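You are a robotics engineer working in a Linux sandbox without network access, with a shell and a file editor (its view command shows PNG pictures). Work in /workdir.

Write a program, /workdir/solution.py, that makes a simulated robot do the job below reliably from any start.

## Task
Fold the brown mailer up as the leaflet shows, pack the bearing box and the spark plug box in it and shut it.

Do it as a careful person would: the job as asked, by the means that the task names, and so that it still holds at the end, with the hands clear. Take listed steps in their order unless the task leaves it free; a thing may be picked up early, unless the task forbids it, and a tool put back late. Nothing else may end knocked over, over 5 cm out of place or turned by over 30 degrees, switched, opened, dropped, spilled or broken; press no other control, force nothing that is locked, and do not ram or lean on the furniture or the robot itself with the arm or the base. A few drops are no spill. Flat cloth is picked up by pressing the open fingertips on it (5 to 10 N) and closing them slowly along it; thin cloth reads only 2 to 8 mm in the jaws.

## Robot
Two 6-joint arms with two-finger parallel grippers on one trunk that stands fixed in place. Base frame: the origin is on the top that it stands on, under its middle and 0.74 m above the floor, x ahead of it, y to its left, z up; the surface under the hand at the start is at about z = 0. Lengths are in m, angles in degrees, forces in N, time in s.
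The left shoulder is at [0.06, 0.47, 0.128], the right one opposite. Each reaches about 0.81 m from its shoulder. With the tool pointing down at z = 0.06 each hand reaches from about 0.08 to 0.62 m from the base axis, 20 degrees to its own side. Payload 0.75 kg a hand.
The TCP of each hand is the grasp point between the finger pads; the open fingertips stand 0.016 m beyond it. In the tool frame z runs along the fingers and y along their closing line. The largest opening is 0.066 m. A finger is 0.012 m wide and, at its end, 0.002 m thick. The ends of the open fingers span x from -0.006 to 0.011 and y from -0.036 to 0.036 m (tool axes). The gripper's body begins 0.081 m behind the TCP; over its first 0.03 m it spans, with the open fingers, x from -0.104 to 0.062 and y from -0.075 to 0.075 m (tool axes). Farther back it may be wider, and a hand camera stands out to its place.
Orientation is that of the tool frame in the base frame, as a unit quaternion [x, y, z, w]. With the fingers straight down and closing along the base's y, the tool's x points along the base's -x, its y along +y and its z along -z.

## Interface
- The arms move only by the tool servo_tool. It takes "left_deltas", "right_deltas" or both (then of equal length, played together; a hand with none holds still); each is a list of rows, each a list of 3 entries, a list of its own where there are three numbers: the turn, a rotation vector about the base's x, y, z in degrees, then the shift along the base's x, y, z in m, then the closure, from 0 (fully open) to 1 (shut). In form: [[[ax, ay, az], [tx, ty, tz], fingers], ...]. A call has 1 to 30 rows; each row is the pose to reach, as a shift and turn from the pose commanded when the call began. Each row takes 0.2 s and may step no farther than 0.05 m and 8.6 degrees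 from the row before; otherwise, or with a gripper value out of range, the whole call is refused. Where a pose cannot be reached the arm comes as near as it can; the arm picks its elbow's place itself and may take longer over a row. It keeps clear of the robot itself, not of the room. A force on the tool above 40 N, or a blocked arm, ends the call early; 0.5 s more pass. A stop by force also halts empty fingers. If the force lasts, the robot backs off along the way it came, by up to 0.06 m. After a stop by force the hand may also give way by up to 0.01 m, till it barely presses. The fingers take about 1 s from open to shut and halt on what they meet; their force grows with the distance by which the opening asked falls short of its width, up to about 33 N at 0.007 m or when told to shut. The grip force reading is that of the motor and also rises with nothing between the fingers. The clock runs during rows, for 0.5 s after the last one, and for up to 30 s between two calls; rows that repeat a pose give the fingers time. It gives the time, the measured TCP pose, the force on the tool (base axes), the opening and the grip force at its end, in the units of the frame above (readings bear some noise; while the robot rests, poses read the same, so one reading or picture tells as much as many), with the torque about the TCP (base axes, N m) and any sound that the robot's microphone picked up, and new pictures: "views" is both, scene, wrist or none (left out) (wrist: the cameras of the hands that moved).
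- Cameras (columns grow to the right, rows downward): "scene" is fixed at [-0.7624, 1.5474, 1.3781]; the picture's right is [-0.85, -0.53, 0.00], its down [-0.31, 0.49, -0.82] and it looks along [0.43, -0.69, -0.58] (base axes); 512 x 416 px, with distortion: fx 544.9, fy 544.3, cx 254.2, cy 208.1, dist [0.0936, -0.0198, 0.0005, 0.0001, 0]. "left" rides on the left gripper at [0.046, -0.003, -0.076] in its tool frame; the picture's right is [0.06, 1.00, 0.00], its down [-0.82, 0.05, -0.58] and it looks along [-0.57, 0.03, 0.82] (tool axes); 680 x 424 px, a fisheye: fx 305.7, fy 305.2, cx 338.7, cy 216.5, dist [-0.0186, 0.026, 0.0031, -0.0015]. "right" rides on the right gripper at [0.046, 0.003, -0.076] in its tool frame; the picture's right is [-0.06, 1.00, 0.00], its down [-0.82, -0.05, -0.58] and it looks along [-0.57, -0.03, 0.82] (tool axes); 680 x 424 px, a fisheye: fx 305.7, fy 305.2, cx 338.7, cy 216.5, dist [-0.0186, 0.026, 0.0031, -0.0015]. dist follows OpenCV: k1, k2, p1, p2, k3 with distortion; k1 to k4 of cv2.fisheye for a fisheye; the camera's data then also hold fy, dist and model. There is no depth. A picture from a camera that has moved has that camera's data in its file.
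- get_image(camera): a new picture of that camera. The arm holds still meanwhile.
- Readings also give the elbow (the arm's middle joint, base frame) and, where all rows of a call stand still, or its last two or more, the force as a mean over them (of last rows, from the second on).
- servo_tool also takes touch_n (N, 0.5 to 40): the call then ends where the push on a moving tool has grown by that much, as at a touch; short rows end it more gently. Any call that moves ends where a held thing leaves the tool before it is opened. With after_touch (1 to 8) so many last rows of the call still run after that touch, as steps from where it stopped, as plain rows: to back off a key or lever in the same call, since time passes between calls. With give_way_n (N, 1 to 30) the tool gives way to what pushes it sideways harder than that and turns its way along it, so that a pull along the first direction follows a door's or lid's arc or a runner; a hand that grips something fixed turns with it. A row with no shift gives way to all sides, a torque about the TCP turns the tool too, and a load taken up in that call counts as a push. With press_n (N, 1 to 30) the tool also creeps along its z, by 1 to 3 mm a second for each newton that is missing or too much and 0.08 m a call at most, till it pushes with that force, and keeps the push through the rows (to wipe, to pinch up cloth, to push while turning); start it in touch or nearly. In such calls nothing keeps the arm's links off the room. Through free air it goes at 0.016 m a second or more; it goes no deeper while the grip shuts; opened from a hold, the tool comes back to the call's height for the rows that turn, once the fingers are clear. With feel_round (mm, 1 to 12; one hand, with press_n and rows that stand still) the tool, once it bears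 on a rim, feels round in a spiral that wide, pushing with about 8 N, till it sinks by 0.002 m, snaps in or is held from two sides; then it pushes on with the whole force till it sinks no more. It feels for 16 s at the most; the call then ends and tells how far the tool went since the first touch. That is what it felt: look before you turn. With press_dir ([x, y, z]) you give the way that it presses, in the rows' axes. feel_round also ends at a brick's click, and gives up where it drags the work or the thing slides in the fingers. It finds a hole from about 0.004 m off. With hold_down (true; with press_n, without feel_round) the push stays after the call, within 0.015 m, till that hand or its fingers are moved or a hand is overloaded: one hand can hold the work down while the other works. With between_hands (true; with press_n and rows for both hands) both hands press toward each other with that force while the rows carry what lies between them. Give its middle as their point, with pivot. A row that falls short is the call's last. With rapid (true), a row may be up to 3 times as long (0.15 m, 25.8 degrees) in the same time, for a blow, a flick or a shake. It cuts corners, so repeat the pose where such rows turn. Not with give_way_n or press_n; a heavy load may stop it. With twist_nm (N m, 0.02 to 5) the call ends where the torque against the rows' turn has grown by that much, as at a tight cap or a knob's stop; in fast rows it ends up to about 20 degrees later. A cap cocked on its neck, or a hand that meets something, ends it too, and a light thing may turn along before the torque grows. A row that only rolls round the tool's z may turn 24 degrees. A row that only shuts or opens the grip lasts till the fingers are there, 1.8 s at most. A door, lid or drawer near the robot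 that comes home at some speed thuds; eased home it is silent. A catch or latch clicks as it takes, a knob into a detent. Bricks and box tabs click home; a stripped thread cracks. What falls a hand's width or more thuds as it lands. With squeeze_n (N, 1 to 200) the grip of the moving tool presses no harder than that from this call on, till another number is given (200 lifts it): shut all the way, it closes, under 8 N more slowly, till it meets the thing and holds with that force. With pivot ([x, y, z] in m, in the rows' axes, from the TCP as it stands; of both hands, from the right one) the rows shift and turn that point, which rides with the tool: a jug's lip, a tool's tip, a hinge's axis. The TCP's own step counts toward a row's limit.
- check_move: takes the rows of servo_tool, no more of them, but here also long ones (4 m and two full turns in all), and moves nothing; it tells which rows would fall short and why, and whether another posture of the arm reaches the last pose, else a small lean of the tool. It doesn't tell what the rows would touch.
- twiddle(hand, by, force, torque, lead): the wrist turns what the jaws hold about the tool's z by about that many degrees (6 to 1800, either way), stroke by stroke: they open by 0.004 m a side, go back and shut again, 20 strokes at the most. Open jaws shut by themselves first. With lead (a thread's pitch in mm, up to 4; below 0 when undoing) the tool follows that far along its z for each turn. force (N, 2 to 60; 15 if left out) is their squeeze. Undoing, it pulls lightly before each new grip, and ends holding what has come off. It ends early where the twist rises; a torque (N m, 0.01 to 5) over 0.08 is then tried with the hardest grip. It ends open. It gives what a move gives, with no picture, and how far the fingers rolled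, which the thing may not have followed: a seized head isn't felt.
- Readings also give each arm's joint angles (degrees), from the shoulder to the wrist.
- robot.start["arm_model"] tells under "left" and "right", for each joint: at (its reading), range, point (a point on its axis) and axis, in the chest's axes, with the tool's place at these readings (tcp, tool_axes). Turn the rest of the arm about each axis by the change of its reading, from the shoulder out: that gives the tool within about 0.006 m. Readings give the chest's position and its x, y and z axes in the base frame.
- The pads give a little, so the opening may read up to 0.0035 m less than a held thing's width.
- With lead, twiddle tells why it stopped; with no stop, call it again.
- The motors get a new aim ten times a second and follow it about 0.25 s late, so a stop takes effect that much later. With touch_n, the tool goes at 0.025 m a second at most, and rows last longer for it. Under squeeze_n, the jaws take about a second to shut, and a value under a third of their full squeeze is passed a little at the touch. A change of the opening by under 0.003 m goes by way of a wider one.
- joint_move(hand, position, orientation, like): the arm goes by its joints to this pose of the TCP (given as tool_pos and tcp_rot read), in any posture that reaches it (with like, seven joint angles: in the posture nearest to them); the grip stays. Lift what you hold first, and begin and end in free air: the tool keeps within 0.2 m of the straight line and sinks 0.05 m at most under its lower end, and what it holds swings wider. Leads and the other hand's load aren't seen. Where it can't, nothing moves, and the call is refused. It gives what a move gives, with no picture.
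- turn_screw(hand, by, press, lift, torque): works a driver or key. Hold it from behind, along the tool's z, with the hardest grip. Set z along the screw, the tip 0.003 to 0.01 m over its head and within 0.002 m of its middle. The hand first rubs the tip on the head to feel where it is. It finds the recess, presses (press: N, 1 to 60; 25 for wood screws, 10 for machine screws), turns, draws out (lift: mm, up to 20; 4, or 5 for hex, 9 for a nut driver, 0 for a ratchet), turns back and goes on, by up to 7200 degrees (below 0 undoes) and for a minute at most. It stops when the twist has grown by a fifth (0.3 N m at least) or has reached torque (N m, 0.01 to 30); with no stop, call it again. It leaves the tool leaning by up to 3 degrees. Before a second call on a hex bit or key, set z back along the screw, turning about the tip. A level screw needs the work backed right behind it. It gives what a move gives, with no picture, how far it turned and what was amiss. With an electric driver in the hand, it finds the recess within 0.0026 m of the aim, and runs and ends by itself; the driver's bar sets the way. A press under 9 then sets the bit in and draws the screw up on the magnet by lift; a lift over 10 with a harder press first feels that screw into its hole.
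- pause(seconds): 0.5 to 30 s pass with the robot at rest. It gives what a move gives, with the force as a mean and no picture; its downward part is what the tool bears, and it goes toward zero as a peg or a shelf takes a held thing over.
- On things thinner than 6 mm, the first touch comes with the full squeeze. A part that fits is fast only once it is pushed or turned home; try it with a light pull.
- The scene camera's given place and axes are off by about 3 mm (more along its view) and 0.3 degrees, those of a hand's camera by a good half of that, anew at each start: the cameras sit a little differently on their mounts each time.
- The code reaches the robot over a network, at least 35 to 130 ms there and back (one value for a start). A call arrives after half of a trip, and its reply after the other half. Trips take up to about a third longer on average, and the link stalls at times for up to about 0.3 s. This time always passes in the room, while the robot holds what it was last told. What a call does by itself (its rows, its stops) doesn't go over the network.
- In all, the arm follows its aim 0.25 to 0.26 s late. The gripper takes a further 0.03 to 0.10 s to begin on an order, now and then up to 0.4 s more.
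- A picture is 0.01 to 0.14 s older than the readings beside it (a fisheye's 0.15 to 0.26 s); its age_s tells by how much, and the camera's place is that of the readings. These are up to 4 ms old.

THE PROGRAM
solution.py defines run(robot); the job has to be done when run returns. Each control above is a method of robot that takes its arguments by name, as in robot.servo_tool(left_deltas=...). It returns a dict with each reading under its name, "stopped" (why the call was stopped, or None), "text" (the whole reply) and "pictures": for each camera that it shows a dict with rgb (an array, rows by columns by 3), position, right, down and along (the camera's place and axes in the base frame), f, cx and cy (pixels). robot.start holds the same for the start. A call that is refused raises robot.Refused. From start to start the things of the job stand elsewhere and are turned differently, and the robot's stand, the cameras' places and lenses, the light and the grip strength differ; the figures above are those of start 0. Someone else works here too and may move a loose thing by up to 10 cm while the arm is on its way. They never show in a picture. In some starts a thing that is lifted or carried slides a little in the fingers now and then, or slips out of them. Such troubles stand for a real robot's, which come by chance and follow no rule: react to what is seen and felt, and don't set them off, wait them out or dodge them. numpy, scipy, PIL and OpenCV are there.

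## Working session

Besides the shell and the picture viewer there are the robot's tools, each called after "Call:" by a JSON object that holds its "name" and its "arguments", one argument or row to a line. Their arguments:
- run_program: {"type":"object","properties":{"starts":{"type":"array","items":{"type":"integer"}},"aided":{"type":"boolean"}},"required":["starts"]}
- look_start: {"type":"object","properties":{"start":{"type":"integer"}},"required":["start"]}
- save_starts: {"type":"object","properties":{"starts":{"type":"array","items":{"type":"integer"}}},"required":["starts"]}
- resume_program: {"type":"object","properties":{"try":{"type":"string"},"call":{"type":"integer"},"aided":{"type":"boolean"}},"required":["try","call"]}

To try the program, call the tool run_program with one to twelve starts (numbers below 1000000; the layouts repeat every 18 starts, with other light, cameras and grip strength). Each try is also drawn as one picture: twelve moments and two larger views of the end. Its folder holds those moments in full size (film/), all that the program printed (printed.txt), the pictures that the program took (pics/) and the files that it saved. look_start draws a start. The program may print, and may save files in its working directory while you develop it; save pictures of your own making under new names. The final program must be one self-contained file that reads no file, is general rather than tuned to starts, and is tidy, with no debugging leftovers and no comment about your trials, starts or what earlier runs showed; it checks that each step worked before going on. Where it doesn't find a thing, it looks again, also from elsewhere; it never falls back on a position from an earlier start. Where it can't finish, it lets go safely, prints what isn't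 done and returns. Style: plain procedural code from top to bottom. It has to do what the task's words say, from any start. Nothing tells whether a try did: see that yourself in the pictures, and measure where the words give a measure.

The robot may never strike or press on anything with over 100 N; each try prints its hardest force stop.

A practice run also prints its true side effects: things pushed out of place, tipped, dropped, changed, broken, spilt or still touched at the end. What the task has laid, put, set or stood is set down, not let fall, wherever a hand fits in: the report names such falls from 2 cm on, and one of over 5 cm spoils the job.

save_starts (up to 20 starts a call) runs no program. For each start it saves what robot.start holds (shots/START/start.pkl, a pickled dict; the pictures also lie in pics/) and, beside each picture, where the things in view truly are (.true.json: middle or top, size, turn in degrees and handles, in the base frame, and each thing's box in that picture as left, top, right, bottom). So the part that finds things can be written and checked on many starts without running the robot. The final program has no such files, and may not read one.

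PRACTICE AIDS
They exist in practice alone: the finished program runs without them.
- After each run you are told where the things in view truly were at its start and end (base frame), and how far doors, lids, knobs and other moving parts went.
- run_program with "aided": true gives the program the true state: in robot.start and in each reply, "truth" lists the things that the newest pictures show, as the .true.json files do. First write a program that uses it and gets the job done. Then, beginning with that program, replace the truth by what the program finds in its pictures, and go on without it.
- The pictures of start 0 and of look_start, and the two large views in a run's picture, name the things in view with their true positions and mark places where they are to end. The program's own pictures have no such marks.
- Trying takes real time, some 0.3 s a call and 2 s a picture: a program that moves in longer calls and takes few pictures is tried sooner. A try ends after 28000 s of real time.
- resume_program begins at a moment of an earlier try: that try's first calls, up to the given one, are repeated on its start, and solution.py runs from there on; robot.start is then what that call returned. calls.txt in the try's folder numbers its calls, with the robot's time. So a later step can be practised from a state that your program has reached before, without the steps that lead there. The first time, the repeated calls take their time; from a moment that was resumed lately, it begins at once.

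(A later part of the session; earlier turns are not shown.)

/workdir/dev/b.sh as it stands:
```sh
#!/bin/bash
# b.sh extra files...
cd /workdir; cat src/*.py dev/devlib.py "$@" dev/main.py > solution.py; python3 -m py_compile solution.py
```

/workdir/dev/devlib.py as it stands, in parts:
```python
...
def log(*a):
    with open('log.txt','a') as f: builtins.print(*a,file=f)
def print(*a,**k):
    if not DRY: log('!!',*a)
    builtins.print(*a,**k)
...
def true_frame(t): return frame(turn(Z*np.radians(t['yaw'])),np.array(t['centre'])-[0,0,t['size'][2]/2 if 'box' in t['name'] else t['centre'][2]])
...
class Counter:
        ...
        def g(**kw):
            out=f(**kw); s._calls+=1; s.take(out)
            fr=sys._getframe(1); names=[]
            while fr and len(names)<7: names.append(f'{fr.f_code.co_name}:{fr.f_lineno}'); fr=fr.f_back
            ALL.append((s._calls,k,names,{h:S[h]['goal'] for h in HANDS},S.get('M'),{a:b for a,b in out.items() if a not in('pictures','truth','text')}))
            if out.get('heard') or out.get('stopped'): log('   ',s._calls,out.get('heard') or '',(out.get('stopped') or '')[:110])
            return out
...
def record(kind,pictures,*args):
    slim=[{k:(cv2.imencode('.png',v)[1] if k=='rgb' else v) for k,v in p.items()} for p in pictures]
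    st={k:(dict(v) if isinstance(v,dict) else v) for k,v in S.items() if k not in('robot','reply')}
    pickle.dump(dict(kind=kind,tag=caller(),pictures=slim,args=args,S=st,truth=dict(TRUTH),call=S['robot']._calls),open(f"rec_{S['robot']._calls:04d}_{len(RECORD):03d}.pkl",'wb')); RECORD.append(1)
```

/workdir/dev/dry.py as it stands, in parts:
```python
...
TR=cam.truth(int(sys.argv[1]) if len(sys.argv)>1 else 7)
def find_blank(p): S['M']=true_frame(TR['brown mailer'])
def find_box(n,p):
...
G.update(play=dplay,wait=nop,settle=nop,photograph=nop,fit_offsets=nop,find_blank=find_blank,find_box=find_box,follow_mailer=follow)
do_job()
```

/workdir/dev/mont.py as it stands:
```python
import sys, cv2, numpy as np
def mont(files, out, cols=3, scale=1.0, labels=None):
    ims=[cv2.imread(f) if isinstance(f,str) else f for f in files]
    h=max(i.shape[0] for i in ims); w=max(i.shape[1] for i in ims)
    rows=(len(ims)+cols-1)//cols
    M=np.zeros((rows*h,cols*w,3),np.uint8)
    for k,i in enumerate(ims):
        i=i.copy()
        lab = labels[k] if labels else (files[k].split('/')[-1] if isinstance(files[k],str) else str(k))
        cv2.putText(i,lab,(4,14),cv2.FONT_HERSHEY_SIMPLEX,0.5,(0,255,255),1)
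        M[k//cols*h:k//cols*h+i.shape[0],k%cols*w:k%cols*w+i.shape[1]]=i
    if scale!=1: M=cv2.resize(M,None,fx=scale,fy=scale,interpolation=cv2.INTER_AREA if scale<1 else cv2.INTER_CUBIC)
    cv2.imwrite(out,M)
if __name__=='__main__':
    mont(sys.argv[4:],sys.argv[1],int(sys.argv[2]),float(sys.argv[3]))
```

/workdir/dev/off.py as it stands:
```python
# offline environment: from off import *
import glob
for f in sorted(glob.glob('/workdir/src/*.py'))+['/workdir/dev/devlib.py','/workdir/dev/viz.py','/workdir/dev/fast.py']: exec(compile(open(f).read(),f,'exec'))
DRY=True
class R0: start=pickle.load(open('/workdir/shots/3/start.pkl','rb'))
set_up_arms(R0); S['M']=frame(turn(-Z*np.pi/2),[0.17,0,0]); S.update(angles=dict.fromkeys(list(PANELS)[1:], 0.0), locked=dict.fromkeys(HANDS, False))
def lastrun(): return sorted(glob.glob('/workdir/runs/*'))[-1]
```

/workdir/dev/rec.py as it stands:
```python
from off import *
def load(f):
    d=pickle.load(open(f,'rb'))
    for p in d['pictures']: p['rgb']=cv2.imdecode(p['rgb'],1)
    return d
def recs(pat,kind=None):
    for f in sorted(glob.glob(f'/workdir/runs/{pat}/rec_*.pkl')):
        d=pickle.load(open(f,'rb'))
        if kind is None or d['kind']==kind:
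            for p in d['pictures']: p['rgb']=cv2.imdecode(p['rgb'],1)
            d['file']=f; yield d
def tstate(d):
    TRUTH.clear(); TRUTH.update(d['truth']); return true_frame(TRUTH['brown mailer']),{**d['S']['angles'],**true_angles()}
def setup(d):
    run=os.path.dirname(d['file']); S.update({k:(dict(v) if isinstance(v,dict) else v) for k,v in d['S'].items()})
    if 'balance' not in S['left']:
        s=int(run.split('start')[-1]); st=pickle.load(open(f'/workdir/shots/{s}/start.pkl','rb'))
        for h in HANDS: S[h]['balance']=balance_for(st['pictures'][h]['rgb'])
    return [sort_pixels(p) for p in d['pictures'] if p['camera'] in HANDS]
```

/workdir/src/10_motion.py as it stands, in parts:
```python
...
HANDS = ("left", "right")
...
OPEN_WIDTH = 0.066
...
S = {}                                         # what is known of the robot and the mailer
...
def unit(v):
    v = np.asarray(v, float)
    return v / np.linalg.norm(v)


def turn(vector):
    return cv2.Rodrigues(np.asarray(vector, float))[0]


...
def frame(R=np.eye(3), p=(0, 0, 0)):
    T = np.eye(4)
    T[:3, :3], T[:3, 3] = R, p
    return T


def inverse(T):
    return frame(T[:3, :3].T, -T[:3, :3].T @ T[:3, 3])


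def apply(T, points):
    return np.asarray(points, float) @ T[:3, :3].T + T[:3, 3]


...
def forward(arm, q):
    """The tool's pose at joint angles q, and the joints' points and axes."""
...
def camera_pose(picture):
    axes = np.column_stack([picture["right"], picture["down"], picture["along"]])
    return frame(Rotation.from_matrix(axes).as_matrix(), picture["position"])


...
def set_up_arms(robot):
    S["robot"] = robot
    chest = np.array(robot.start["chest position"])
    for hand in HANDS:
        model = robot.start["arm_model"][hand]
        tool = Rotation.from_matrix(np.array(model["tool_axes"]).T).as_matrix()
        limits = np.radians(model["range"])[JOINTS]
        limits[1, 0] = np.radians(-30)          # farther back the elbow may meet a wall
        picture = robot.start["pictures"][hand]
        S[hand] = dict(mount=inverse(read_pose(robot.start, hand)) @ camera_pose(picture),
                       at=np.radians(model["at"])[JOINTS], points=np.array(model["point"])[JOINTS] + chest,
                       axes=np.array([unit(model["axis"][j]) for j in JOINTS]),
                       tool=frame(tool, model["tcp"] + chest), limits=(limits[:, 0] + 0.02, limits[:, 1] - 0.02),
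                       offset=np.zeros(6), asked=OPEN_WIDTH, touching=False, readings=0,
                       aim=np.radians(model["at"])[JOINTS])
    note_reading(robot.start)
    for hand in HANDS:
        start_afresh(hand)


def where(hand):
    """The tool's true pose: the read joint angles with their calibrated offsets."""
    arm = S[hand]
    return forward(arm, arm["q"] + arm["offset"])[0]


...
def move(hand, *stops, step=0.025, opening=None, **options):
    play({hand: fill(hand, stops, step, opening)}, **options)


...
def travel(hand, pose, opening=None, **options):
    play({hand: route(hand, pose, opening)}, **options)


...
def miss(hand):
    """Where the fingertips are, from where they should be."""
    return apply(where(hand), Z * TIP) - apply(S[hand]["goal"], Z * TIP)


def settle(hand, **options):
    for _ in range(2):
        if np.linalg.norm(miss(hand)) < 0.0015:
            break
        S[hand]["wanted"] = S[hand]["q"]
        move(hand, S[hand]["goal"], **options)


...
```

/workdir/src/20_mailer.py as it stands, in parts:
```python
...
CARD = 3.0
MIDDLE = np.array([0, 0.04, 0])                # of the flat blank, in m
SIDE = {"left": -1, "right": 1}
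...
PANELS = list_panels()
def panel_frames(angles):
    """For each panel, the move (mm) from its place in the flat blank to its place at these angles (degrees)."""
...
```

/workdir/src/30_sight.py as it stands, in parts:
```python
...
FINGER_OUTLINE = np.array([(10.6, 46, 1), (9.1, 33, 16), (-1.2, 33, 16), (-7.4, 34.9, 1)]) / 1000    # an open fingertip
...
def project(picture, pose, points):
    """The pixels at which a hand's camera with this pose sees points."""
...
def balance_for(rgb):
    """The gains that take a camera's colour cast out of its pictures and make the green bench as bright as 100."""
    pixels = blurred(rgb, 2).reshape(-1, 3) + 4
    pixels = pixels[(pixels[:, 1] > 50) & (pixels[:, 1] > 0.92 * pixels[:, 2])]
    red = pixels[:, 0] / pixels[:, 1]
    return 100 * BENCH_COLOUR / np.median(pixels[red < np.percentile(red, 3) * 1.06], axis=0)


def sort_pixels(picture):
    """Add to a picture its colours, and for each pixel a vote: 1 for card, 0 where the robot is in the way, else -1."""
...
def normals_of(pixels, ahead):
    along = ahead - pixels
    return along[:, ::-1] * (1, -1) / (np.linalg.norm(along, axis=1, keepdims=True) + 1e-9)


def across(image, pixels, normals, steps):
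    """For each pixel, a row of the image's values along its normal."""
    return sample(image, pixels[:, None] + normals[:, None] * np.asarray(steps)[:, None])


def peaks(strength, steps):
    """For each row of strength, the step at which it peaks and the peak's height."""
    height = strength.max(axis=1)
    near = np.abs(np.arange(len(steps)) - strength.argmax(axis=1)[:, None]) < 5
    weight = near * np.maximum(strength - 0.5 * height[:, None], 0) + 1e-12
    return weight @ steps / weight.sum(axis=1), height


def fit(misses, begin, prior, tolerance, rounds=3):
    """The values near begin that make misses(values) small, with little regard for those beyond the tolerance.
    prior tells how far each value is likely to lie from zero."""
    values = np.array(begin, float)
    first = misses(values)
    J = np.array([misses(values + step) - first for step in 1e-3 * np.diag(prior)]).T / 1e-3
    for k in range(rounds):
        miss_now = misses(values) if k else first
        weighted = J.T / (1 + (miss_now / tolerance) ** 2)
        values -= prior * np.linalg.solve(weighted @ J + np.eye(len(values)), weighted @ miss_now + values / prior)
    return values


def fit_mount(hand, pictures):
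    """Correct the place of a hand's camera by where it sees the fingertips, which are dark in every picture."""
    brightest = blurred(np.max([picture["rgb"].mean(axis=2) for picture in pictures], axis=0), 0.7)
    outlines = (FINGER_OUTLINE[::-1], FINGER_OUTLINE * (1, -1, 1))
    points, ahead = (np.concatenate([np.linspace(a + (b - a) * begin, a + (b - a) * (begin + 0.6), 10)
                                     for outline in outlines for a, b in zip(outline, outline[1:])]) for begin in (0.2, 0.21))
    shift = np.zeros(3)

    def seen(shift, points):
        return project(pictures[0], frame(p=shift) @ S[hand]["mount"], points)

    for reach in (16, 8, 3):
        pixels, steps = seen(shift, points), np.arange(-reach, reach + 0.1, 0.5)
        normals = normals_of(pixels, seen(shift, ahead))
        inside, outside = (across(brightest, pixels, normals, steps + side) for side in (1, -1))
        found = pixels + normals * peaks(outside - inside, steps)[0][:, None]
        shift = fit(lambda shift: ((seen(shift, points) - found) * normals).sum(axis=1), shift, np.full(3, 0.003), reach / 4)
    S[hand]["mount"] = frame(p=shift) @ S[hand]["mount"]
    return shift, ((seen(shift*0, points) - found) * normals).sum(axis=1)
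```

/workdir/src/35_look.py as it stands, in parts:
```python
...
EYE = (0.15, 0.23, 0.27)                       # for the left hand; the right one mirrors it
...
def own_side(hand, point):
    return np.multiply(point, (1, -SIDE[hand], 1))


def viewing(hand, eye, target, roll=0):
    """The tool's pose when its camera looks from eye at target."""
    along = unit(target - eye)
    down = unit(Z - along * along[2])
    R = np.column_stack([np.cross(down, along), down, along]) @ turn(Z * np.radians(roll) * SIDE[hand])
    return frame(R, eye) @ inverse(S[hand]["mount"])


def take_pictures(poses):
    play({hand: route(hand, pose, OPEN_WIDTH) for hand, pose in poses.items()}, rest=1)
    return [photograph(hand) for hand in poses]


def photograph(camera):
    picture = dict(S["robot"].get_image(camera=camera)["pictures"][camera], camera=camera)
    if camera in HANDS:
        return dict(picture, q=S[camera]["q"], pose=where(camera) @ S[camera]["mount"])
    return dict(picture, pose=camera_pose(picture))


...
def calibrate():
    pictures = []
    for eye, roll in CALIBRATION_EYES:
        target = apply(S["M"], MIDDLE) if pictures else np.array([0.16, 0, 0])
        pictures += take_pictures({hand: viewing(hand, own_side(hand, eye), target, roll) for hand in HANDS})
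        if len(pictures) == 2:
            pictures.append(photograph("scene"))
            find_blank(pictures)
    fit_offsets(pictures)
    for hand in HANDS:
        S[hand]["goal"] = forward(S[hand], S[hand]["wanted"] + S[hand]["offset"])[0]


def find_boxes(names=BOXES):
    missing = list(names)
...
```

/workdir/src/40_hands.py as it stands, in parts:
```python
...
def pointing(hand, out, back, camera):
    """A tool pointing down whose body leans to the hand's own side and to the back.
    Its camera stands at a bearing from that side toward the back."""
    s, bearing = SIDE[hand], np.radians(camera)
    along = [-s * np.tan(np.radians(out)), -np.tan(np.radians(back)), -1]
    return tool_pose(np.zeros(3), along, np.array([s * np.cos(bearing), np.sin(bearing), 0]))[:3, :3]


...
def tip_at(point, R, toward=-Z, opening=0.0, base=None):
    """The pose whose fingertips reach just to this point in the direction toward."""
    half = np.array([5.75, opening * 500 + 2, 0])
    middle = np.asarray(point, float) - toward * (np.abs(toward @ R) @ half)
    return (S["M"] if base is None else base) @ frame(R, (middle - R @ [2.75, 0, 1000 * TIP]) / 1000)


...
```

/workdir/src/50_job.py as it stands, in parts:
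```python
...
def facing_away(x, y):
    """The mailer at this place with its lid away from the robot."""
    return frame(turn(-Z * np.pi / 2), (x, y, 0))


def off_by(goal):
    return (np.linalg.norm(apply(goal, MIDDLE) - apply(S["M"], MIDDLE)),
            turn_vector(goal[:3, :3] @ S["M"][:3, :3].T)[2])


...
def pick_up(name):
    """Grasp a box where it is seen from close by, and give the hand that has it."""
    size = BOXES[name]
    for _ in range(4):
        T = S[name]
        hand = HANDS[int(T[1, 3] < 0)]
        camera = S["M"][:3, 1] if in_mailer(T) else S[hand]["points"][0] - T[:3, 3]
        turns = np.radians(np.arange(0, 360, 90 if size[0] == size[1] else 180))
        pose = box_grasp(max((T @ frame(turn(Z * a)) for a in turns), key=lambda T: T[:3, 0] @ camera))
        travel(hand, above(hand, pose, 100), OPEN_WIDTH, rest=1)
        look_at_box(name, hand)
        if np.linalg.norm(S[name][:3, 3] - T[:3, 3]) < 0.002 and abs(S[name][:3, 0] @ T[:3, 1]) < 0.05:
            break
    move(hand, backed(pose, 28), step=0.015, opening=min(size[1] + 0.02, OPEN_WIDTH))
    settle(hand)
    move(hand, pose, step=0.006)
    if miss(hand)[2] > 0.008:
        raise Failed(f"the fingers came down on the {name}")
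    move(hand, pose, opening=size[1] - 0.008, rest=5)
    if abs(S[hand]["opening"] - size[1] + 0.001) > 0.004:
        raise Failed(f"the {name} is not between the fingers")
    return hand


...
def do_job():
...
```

View /workdir/view/a.png

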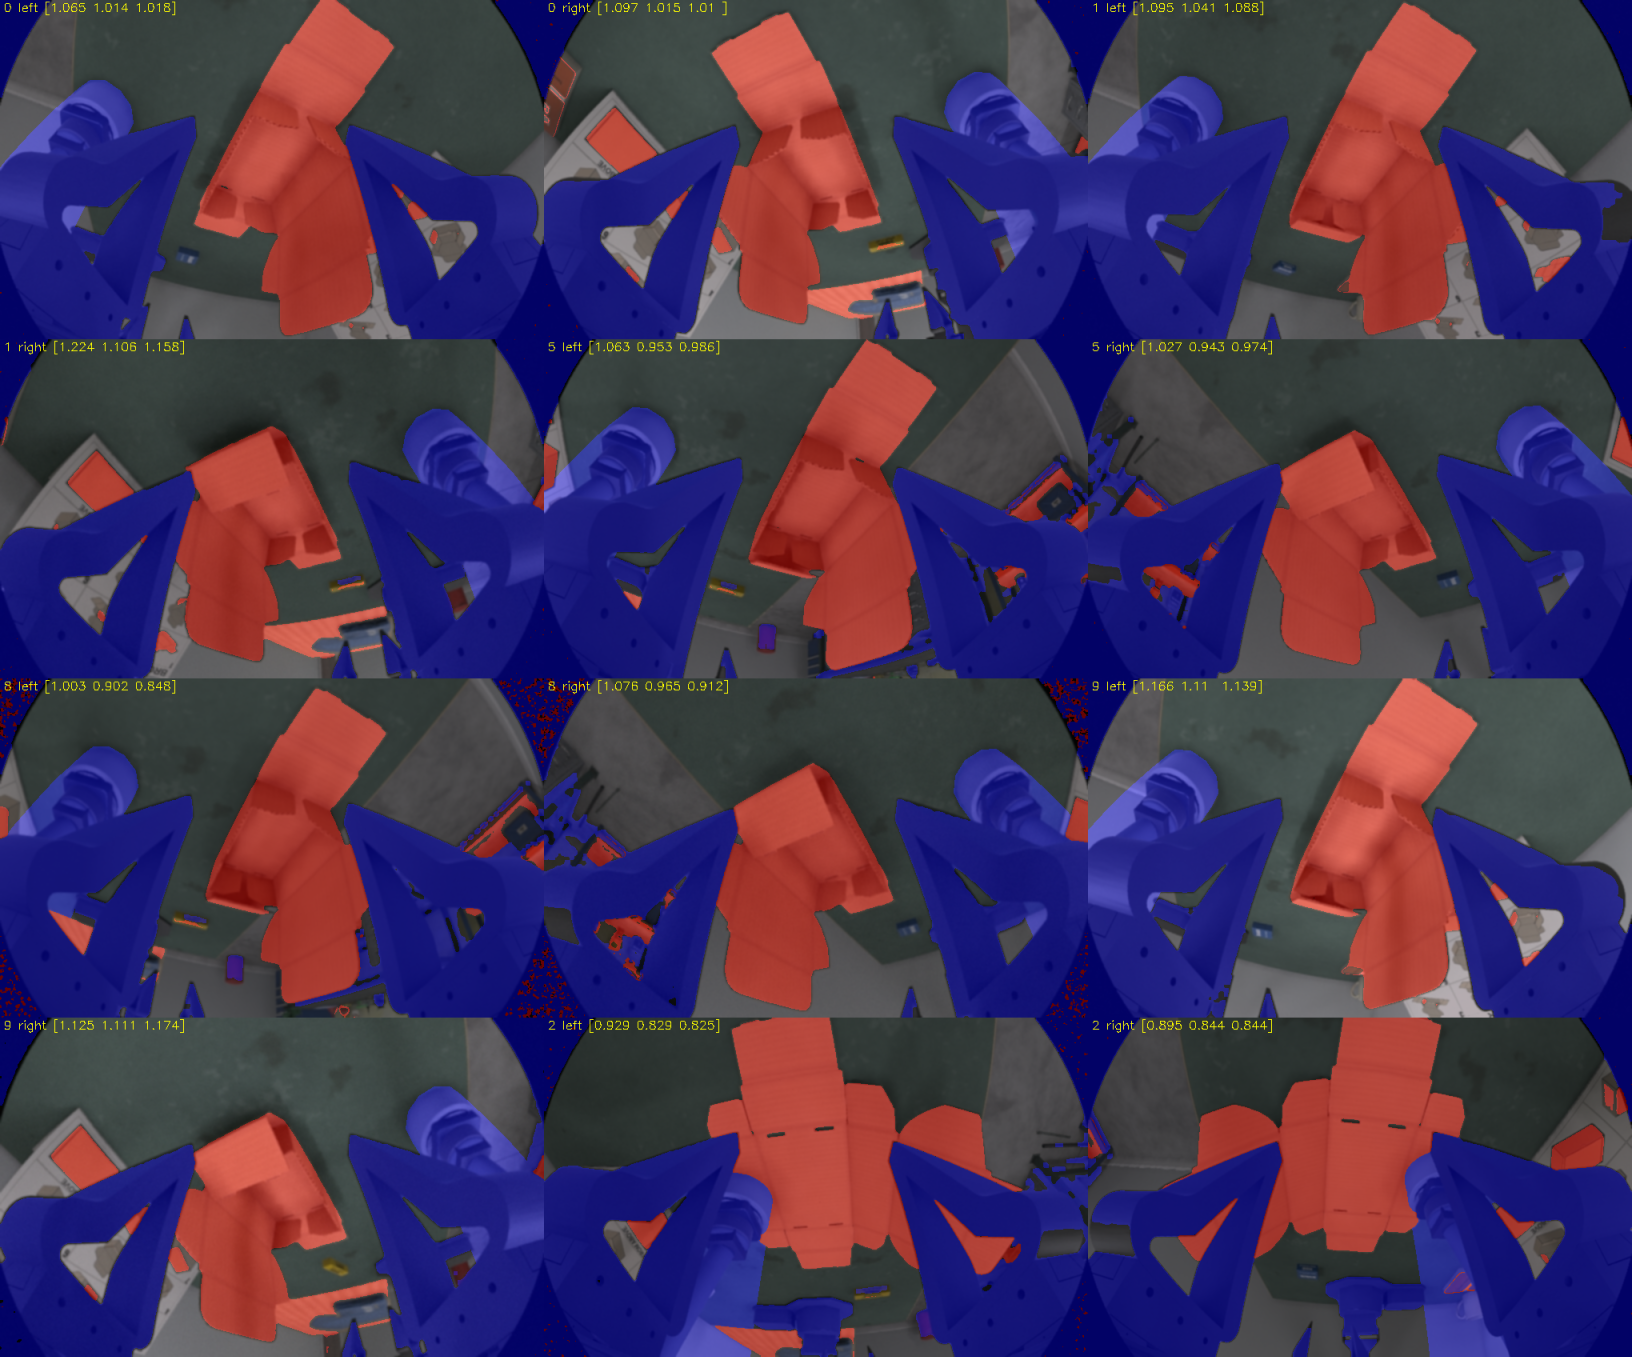

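```bash
cd /workdir && python3 - <<'E'
s=open('src/30_sight.py').read()
s=s.replace("outlines = (FINGER_OUTLINE[::-1], FINGER_OUTLINE * (1, -1, 1))","outlines = (FINGER_OUTLINE, FINGER_OUTLINE[::-1] * (1, -1, 1))")
s=s.replace('''    values = np.array(begin, float)
    first = misses(values)
    J = np.array([misses(values + step) - first for step in 1e-3 * np.diag(prior)]).T / 1e-3
    for k in range(rounds):
        miss_now = misses(values) if k else first
        weighted = J.T / (1 + (miss_now / tolerance) ** 2)
        values -= prior * np.linalg.solve(weighted @ J + np.eye(len(values)), weighted @ miss_now + values / prior)
    return values
''','''    values, steps = np.array(begin, float), np.diag(spread)[spread > 0]
    first = misses(values)
    J = np.array([misses(values + 1e-3 * step) - first for step in steps]) / 1e-3
    for k in range(rounds):
        miss_now = misses(values) if k else first
        weighted = J / (1 + (miss_now / tolerance) ** 2)
        off = (values - likely)[spread > 0] / spread[spread > 0]
        values -= np.linalg.solve(weighted @ J.T + np.eye(len(J)), weighted @ miss_now + off) @ steps
    return values
''').replace("def fit(misses, begin, prior, tolerance, rounds=3):","def fit(misses, begin, likely, spread, tolerance, rounds=3):").replace("prior tells how far each value is likely to lie from zero.","spread tells how far each may well lie from its likely value.").replace("shift, np.full(3, 0.003), reach / 4)","shift, 0, np.full(3, 0.003), reach / 4)")
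open('src/30_sight.py','w').write(s)
E
cat > src/32_mailer_sight.py <<'E'


# ---------------------------------------------------------------- the mailer in pictures
# A guess is one array: the mailer's x, y and turn, its flaps' angles, and corrections to each picture's joint angles.

FLAPS = list(PANELS)[1:]
ANGLES = slice(3, 3 + len(FLAPS))


def list_edges():
    """Points along all outlines, each with its panel's number, the way out and the length that it stands for."""
    rows = []
    for number, (_, _, _, outline) in enumerate(PANELS.values()):
        outline = np.array(outline, float)
        sense = np.sign(cv2.contourArea(np.float32(outline), True))
        for a, b in zip(outline, np.roll(outline, -1, axis=0)):
            count = int(np.linalg.norm(b - a) / 7.01)
            rows += [(number, *a + (b - a) * (k + 0.5) / count, *unit(b - a)[::-1] * (sense, -sense))
                     for k in range(count)]
    rows = np.array(rows)
    return rows[:, 0].astype(int), np.insert(rows[:, 1:3], 2, CARD / 2, axis=1), np.insert(rows[:, 3:], 2, 0, axis=1)


def draw_blank():
    """The flat blank at two dots a millimetre, each dot holding its panel's number."""
    chart = np.full((1200, 1200), 255, np.uint8)
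    for number, (_, _, _, outline) in enumerate(PANELS.values()):
        cv2.fillPoly(chart, [np.int32(np.round(np.multiply(outline, 2) + 600))], number)
    return chart


EDGE_PANEL, EDGE_POINT, EDGE_OUT = list_edges()
CHART = draw_blank()
OUTLINES = [np.concatenate([np.linspace((*a, CARD / 2), (*b, CARD / 2), int(np.hypot(*np.subtract(a, b)) / 30) + 1, False)
                            for a, b in zip(outline, outline[1:] + outline[:1])]) for _, _, _, outline in PANELS.values()]


def guess_now(pictures):
    M = S["M"]
    return np.r_[M[:2, 3], np.arctan2(M[1, 0], M[0, 0]), [S["angles"][flap] for flap in FLAPS], np.zeros(6 * len(pictures))]


def lying_at(x, y, heading):
    return frame(turn(Z * heading), (x, y, 0))


def unfold_guess(pictures, guess):
    """The panels' frames and the cameras' poses in the mailer's frame (mm)."""
    cameras = []
    for picture, correction in zip(pictures, guess[ANGLES.stop:].reshape(-1, 6)):
        arm = S[picture["camera"]]
        pose = forward(arm, picture["q"] + arm["offset"] + correction)[0] @ arm["mount"]
        cameras.append(inverse(lying_at(*guess[:3])) @ pose)
        cameras[-1][:3, 3] *= 1000
    return np.array(list(panel_frames(dict(zip(FLAPS, guess[ANGLES]))).values())), cameras


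def moved_with(frames, points):
    return np.einsum("nij,nj->ni", frames[:, :3, :3], points) + frames[:, :3, 3]


def first_hit(frames, eye, points):
    """How far (mm) beyond each point the ray from the eye through it first meets card."""
    begin = np.einsum("kji,kj->ki", frames[:, :3, :3], eye - frames[:, :3, 3])[:, None]
    rays = (points - eye) @ frames[:, :3, :3]
    share = (np.array([0.3, CARD - 0.3])[:, None, None] - begin[..., 2]) / (rays[..., 2] + 1e-9)
    u, v = (np.clip(2 * (begin[..., k] + share * rays[..., k]) + 600.5, 0, 1199).astype(int) for k in (0, 1))
    hit = (CHART[v, u] == np.arange(len(frames))[:, None]) & (share > 0)
    return (np.where(hit, share, 9).min(axis=(0, 1)) - 1) * np.linalg.norm(points - eye, axis=1)


def visible_edges(picture, frames, camera):
    """The edges that should show in a picture, where card ends or hides card that lies farther off."""
    T, eye = frames[EDGE_PANEL], camera[:3, 3]
    middle, out = moved_with(T, EDGE_POINT), np.einsum("nij,nj->ni", T[:, :3, :3], EDGE_OUT)
    along = np.cross(T[:, :3, 2], out)
    aside = np.cross(along, middle - eye)
    aside *= (np.sign((aside * out).sum(axis=1)) / np.linalg.norm(aside, axis=1))[:, None]
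    flat = EDGE_POINT + np.outer(np.sign((aside * T[:, :3, 2]).sum(axis=1)), Z * CARD / 2)
    points = moved_with(T, flat)
    before, behind = first_hit(frames, eye, np.vstack([points - 0.7 * aside, points + 2.5 * aside])).reshape(2, -1)
    keep = (before > -9) & (behind > 9)
    pixels, ahead, beside = project(picture, camera, np.array([points, points + along, points + aside])[:, keep])
    normals = normals_of(pixels, ahead)
    normals *= np.sign(((beside - pixels) * normals).sum(axis=1))[:, None]
    return dict(panel=EDGE_PANEL[keep], flat=flat[keep], pixels=pixels, normals=normals, alone=behind[keep] > 300,
                length=7 * np.linalg.norm(ahead - pixels, axis=1))


def covered(picture, frames, camera):
    """The votes of the pixels that the mailer should cover."""
    mask = np.zeros(picture["votes"].shape, np.uint8)
    pixels = project(picture, camera, np.concatenate([apply(T, outline) for T, outline in zip(frames, OUTLINES)]))
    for outline in np.split(np.int32(8 * pixels), np.cumsum([len(outline) for outline in OUTLINES])[:-1]):
        cv2.fillPoly(mask, [outline], 1, shift=3)
    return picture["votes"][mask > 0]


def shading_steps(picture, edges, steps):
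    """How sharply the light changes, within card, at these steps across each edge."""
    lights, votes = ([across(picture[key], edges["pixels"], edges["normals"], steps + side * width) for side in (-1, 1)]
                     for key, width in (("light", 1.5), ("votes", 3)))
    return np.abs(lights[0] - lights[1]) * (np.minimum(*votes) > 0.5)


def merit(pictures, guess, with_edges):
    """How well a guess explains the pictures, in pixels."""
    frames, cameras = unfold_guess(pictures, guess)
    total = 0
    for picture, camera in zip(pictures, cameras):
        total += covered(picture, frames, camera).sum()
        if with_edges:
            edges = visible_edges(picture, frames, camera)
            sharp = shading_steps(picture, edges, np.array([-3, -1.5, 0, 1.5])).max(axis=1)
            total += 8 * ((np.minimum(sharp / 0.2, 1) - 0.4) * (sharp > 0) * edges["length"] * ~edges["alone"]).sum()
    return total


def best_of(pictures, guess, changes, with_edges=False):
    return max((guess + change for change in changes), key=lambda guess: merit(pictures, guess, with_edges))


def climb(pictures, guess, ways, sizes):
    """Shift a guess along these ways, in ever smaller steps, while it covers more card."""
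    best = merit(pictures, guess, False)
    for size in sizes:
        for way in [*ways] * 2:
            for step in (size * way, -size * way):
                while (better := merit(pictures, guess + step, False)) > best:
                    guess, best = guess + step, better
    return guess


def match_edges(picture, frames, camera, reach):
    """The visible edges with the pixels at which they are found, and the trust put in each."""
    edges, steps = visible_edges(picture, frames, camera), np.arange(-reach, reach + 0.1, 0.5)
    red, votes = ([across(picture[key], edges["pixels"], edges["normals"], steps + side * width) for side in (-1, 1)]
                  for key, width in (("red", 1), ("votes", 3.5)))
    ends = (red[0] - red[1]) / 20 * (votes[0] > 0.5) * (votes[1] < -0.5)
    strength = np.where(edges["alone"][:, None], ends, shading_steps(picture, edges, steps) * 2)
    off, height = peaks(strength * np.exp(-0.5 * (steps / reach) ** 2), steps)
    edges.update(found=edges["pixels"] + edges["normals"] * off[:, None], off=off,
                 trust=(height > 0.2) * np.where(edges["alone"], 0.6, 0.2))
    return edges


def refine(pictures, guess, likely, spread, reaches):
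    """Fit a guess to the edges found within each of these reaches (pixels) in turn."""
    def misses(guess):
        frames, cameras = unfold_guess(pictures, guess)
        return np.concatenate([
            ((project(picture, camera, moved_with(frames[edges["panel"]], edges["flat"])) - edges["found"])
             * edges["normals"]).sum(axis=1) * edges["trust"] for picture, camera, edges in zip(pictures, cameras, matches)])

    for reach in reaches:
        frames, cameras = unfold_guess(pictures, guess)
        matches = [match_edges(picture, frames, camera, reach) for picture, camera in zip(pictures, cameras)]
        guess = fit(misses, guess, likely, spread, reach / 8)
    return guess, matches


def placing_ways(guess):
    """Changes of a guess by a millimetre, or by as much turn about the blank's middle."""
    ways = np.zeros((3, len(guess)))
    middle = turn(Z * guess[2]) @ MIDDLE
    ways[:, :3] = np.array([(1, 0, 0), (0, 1, 0), (6 * middle[1], -6 * middle[0], 6)]) / 1000
    return ways


def search_widely(pictures, guess, turns):
    """The best place for the mailer, from seeds all over the bench in front of the robot."""
    seeds = []
    for heading in guess[2] + np.radians(turns):
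        places = [np.r_[np.subtract((x, y), (turn(Z * heading) @ MIDDLE)[:2]), heading, guess[3:]]
                  for x in np.arange(0.05, 0.4, 0.06) for y in np.arange(-0.18, 0.2, 0.06)]
        seed = best_of(pictures, 0, places)
        seeds.append(climb(pictures, seed, placing_ways(seed), (20, 8)))
    return best_of(pictures, 0, seeds)


def place_camera(picture):
    """Where the camera of a picture of the flat blank was, however far off its arm's readings are."""
    likely = guess_now([picture])
    spread = np.r_[np.zeros(ANGLES.stop), np.radians([3, 2, 2, 3, 3, 3])]
    guess = climb([picture], likely, np.diag(spread)[ANGLES.stop:], (0.6, 0.3, 0.15))
    guess, (edges,) = refine([picture], guess, likely, 3 * spread, (24, 16, 10, 6, 3, 3))
    picture["seen from"] = unfold_guess([picture], guess)[1][0]
    return ((edges["trust"] > 0) & (np.abs(edges["off"]) < 1)).sum(), np.median(abs(edges["off"][edges["trust"]>0]))
E
cd dev && cat >> rec.py <<'E'
def overlay(p,frames,cam,reach=4,sc=1):
    e=match_edges(p,frames,cam,reach); im=cv2.resize(np.uint8(np.clip(p['colours'][...,::-1]*1.1,0,255)),None,fx=sc,fy=sc,interpolation=cv2.INTER_CUBIC)
    for px,t,o,a in zip(e['pixels'],e['trust'],e['off'],e['alone']):
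        cv2.circle(im,tuple(np.int32(((px+.5)*sc-.5)*8)),int(5+3*sc),((0,255,0) if a else (255,255,0)) if t and abs(o)<1.5 else (0,0,255) if t else (255,0,255),-1,cv2.LINE_AA,3)
    return im
E
cat > t30.py <<'E'
from rec import *
from mont import mont
ims=[];L=[]
for d in recs('066*','offsets'):
    P=setup(d); M,A=tstate(d)
    for h in HANDS:
        sh,r=fit_mount(h,[p for p in P if p['camera']==h]); print(d['file'].split('/')[3],h,sh*1000,np.median(abs(r)).round(2),abs(r).max().round(1))
    t=time.time(); S['M']=facing_away(.15,0); g=search_widely(P[:2],guess_now(P[:2]),np.arange(0,360,30)); S['M']=lying_at(*g[:3]); print('wide',time.time()-t,off_by(M))
    t=time.time(); o=[place_camera(p) for p in P]; print(time.time()-t,[(int(a),round(float(b),2)) for a,b in o])
    if d['file'].split('/')[3][-1] in '8':
        for p in P: ims.append(overlay(p,unfold_guess([p],guess_now([p]))[0],p['seen from']))
mont(ims,'../view/a.png',3,0.8)
E
python3 t30.py
```

```text
066_start0 left [ 0.18  -0.801 -2.192] 0.22 0.6
066_start0 right [-1.581  0.506  1.177] 0.19 0.6
wide 1.1033375263214111 (np.float64(0.01190733901331462), np.float64(-0.04577182323790119))
0.8050956726074219 [(149, 0.16), (178, 0.13), (140, 0.18), (158, 0.21), (148, 0.14), (176, 0.22), (150, 0.14), (150, 0.16)]
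066_start1 left [-0.025 -2.383  1.587] 0.06 0.4
066_start1 right [ 1.012 -0.083  2.402] 0.09 0.5
wide 1.133603811264038 (np.float64(0.0036249669758837443), np.float64(0.03926646259971634))
0.8200283050537109 [(143, 0.14), (136, 0.13), (161, 0.18), (136, 0.19), (171, 0.18), (99, 0.1), (131, 0.12), (110, 0.15)]
066_start2 left [ 0.219  0.143 -2.157] 0.06 0.3
066_start2 right [-0.023  1.977 -2.043] 0.13 0.6
wide 1.1145598888397217 (np.float64(0.005087495252720464), np.float64(-0.0021730476396031122))
0.7982180118560791 [(130, 0.13), (155, 0.19), (116, 0.15), (162, 0.15), (111, 0.18), (115, 0.17), (143, 0.15), (140, 0.15)]
066_start3 left [-0.708  0.901  0.887] 0.13 0.6
066_start3 right [ 1.156  1.394 -1.372] 0.21 0.8
wide 1.0551443099975586 (np.float64(0.006078631014761178), np.float64(-0.02184073464102052))
0.782480001449585 [(152, 0.13), (174, 0.2), (136, 0.15), (157, 0.2), (146, 0.15), (163, 0.24), (142, 0.17), (138, 0.18)]
066_start4 left [ 0.202 -1.05  -2.088] 0.09 0.6
066_start4 right [ 0.309  0.758 -0.257] 0.18 0.8
wide 1.0778956413269043 (np.float64(0.010028438984532541), np.float64(-0.05454670748005703))
0.7870252132415771 [(105, 0.13), (157, 0.12), (118, 0.15), (144, 0.14), (87, 0.17), (124, 0.11), (115, 0.14), (127, 0.16)]
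066_start5 left [ 0.98  -1.18  -0.867] 0.06 0.4
066_start5 right [-1.049  0.033  1.861] 0.13 0.5
wide 1.0691440105438232 (np.float64(0.007148488349249336), np.float64(-0.05676110196153173))
0.8027348518371582 [(143, 0.14), (138, 0.13), (136, 0.19), (101, 0.11), (115, 0.14), (103, 0.08), (158, 0.17), (147, 0.12)]
066_start8 left [-1.174  0.403  1.453] 0.16 0.5
066_start8 right [-0.431  0.013  4.443] 0.11 0.7
wide 1.1870324611663818 (np.float64(0.028650697551179386), np.float64(0.02614548307835517))
0.846623420715332 [(134, 0.11), (160, 0.16), (128, 0.13), (132, 0.17), (125, 0.14), (108, 0.13), (123, 0.13), (117, 0.19)]
066_start9 left [ 1.816  0.872 -0.971] 0.21 1.0
066_start9 right [-0.488  0.04   0.514] 0.09 0.5
wide 1.083042860031128 (np.float64(0.0035407784899293953), np.float64(0.010947931881757841))
0.8519120216369629 [(163, 0.13), (140, 0.14), (165, 0.22), (129, 0.12), (141, 0.2), (131, 0.14), (123, 0.14), (148, 0.14)]
```

View /workdir/view/a.png

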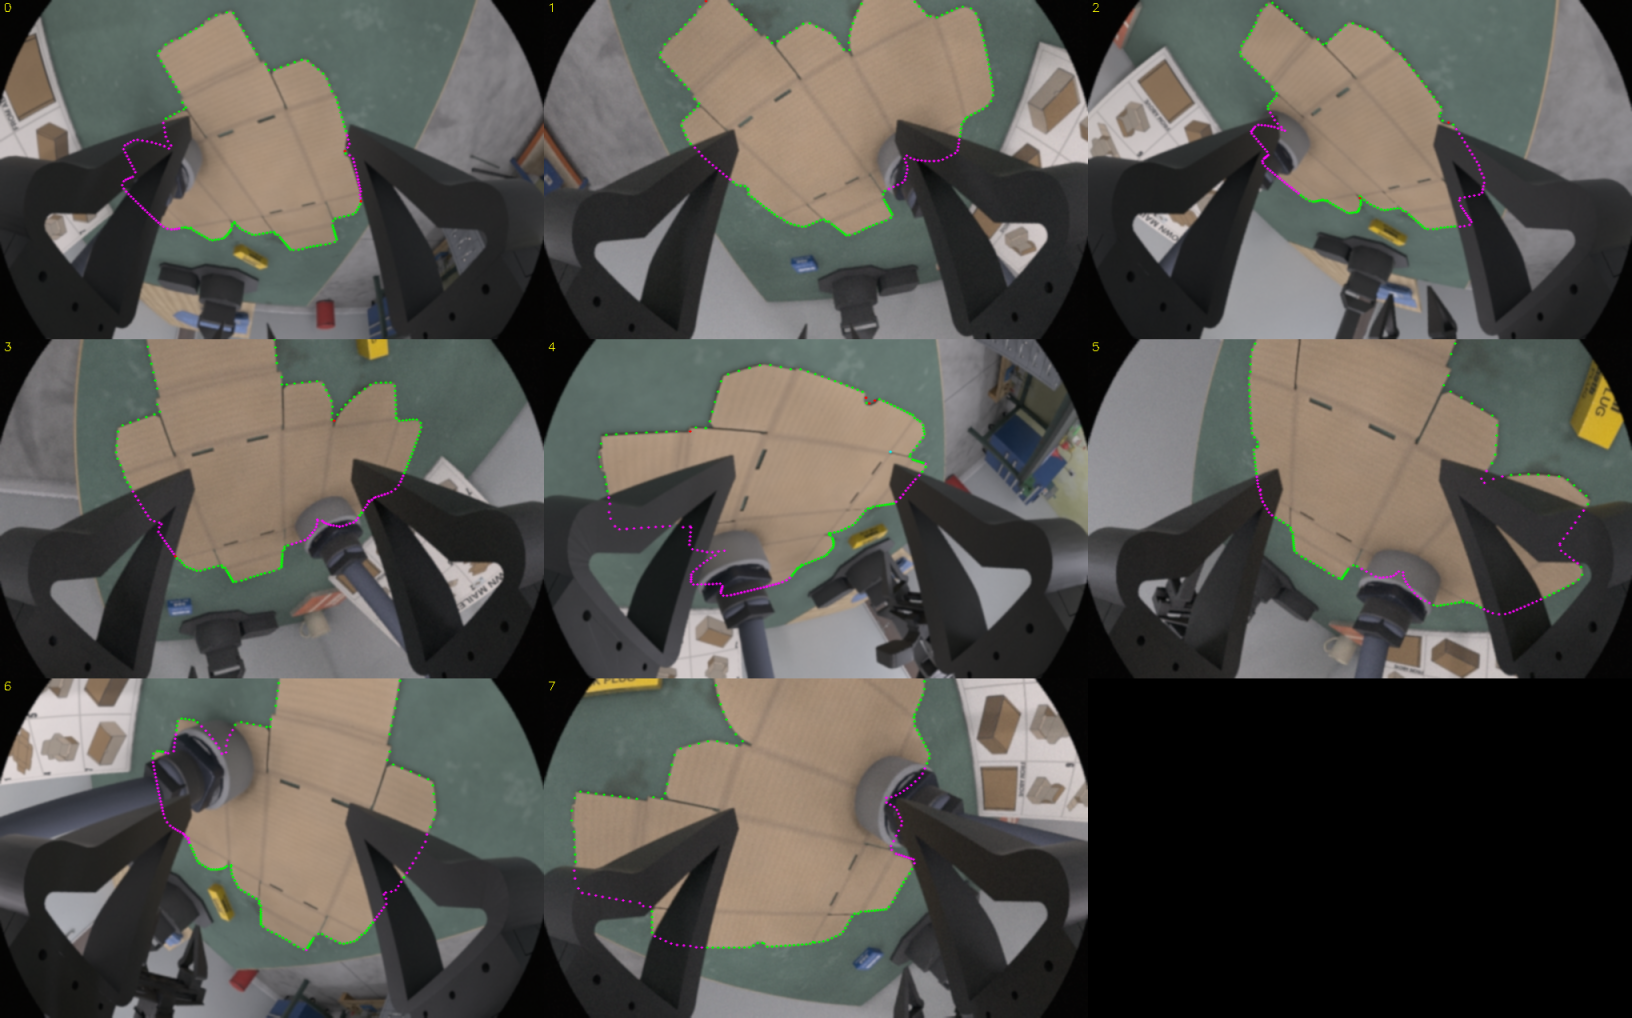

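```bash
cd /workdir && python3 - <<'E'
s=open('src/30_sight.py').read()
s=s.replace("    return shift, ((seen(shift*0, points) - found) * normals).sum(axis=1)\n","")
open('src/30_sight.py','w').write(s)
s=open('src/32_mailer_sight.py').read()
s=s.replace('''    return ((edges["trust"] > 0) & (np.abs(edges["off"]) < 1)).sum(), np.median(abs(edges["off"][edges["trust"]>0]))
''','''    return ((edges["trust"] > 0) & (np.abs(edges["off"]) < 1)).sum() > max(50, 0.8 * (edges["trust"] > 0).sum())


def find_blank(pictures):
    S["M"] = lying_at(0, 0, 0)
    S["M"] = lying_at(*search_widely(pictures, guess_now(pictures), np.arange(0, 360, 30))[:3])


def fit_offsets(pictures):
    """Find how far each joint's reading is off, and where the blank lies, from pictures taken in different postures."""
    marks = np.array([(u, v, 0) for u in (-100, 100) for v in (-60, 140)])

    def misses(values):
        found = []
        for picture in pictures:
            arm, offset = S[picture["camera"]], values[3:].reshape(2, 6)[HANDS.index(picture["camera"])]
            camera = forward(arm, picture["q"] + offset)[0] @ arm["mount"]
            found.append(1000 * apply(inverse(camera) @ lying_at(*values[:3]), marks / 1000)
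                         - apply(inverse(picture["seen from"]), marks))
        return np.ravel(found) / 2

    values = likely = np.r_[guess_now([])[:3], np.zeros(12)]
    for tolerance in (20, 5, 2):
        values = fit(misses, values, likely, np.r_[0.1, 0.1, 0.3, np.radians([1.2, 1, 1, 2.5, 2.5, 2.5] * 2)], tolerance)
    S["M"] = lying_at(*values[:3])
    for hand, offset in zip(HANDS, values[3:].reshape(2, 6)):
        S[hand]["offset"] = offset
        S[hand]["goal"] = forward(S[hand], S[hand]["wanted"] + offset)[0]
    return misses(values).reshape(len(pictures),-1)*2
''')
open('src/32_mailer_sight.py','w').write(s)
s=open('src/10_motion.py').read()
s=s.replace('''offset=np.zeros(6), asked=OPEN_WIDTH, touching=False, readings=0,''','''offset=np.zeros(6), asked=OPEN_WIDTH, touching=False, readings=0, balance=balance_for(picture["rgb"]),''')
open('src/10_motion.py','w').write(s)
s=open('src/35_look.py').read()
s=s.replace('''def photograph(camera):
    picture = dict(S["robot"].get_image(camera=camera)["pictures"][camera], camera=camera)
    if camera in HANDS:
        return dict(picture, q=S[camera]["q"], pose=where(camera) @ S[camera]["mount"])
    return dict(picture, pose=camera_pose(picture))
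''','''def photograph(hand):
    picture = S["robot"].get_image(camera=hand)["pictures"][hand]
    return sort_pixels(dict(picture, camera=hand, q=S[hand]["q"], pose=where(hand) @ S[hand]["mount"]))
''').replace('''            pictures.append(photograph("scene"))
''','').replace('''    fit_offsets(pictures)
    for hand in HANDS:
        S[hand]["goal"] = forward(S[hand], S[hand]["wanted"] + S[hand]["offset"])[0]
''','''    for hand in HANDS:
        fit_mount(hand, [picture for picture in pictures if picture["camera"] == hand])
    fit_offsets([picture for picture in pictures if place_camera(picture)])
    return pictures
''')
open('src/35_look.py','w').write(s)
s=open('dev/devlib.py').read()
s=s.replace("for k,v in p.items()} for p in pictures]","for k,v in p.items() if k not in('colours','light','red','votes')} for p in pictures]")
open('dev/devlib.py','w').write(s)
E
cat > dev/cal_exp.py <<'E'
WORK=[(12,0,100,150,200,70),(22,20,96,130,230,70),(52,20,89,140,300,80),(50,-15,120,140,180,80),(20,28,86,130,330,110),(15,0,90,180,250,100),(44,0,0,150,250,70),(10,0,0,150,200,100),(20,-20,-88,140,180,80),(10,-30,-80,140,170,90),(30,0,-90,200,250,70),(40,0,-80,220,220,60)]
def work_pose(h,w): return tip_at((w[3]*SIDE[h],w[4],w[5]),pointing(h,*w[:3]),base=facing_away(0,0))
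def experiment(robot):
    set_up_arms(robot); S.update(angles=dict.fromkeys(FLAPS,0.0))
    P=calibrate(); record('cal',P); log(S['M'][:3,3],[np.degrees(S[h]['offset']) for h in HANDS])
    for w in WORK:
        record('work',take_pictures({h:work_pose(h,w) for h in HANDS}),w)
    mid=apply(S['M'],MIDDLE)
    for h in HANDS:
        take_pictures({k:viewing(k,own_side(k,EYE),mid) for k in HANDS})
        for o,dx,dy in (((12,0,100),0.04,0.06),((20,-20,-88),-0.01,0.04),((35,0,0),0.02,0.07)):
            at=lambda z: tip_at(Z*z,pointing(h,*o),base=frame(facing_away(0,0)[:3,:3],mid+(dx,-SIDE[h]*dy,0)))
            travel(h,at(90),0.0); move(h,at(13),step=0.012); settle(h)
            for z in (11,8,6,4,2,0,-2,-4,-6,-8):
                move(h,at(z),step=0.002); F=S['reply'][h+'_contact_force']; done=miss(h)[2]>0.005 or F[2]>22
                log(h,z,round(z+miss(h)[2]*1000,1),F)
                if z==11 or done or z in(4,0): record('touch',[photograph(h)],z,o,F,where(h),S[h]['opening'])
                if done: break
            move(h,at(15),step=0.004); move(h,at(90))
E
dev/b.sh dev/cal_exp.py && cd dev && cat > t31.py <<'E'
import sys; sys.argv=['x','3']
exec(open('dry.py').read().replace('do_job()','')); exec(open('cal_exp.py').read())
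S['M']=true_frame(TR['brown mailer'])
for w in WORK: take_pictures({h:work_pose(h,w) for h in HANDS})
take_pictures({k:viewing(k,own_side(k,EYE),apply(S['M'],MIDDLE)) for k in HANDS})
E
python3 t31.py
```

```text
l <module> 4 <module>  q5=11 [ 64 -16 151 113  11 117]
r <module> 4 <module>  q5=11 [ 64 -16 151 113  11 117]
l <module> 4 <module>  q5=13 [  37   22   85   31   85 -150]
r <module> 4 <module>  q5=13 [  37   22   85   31   85 -150]
```

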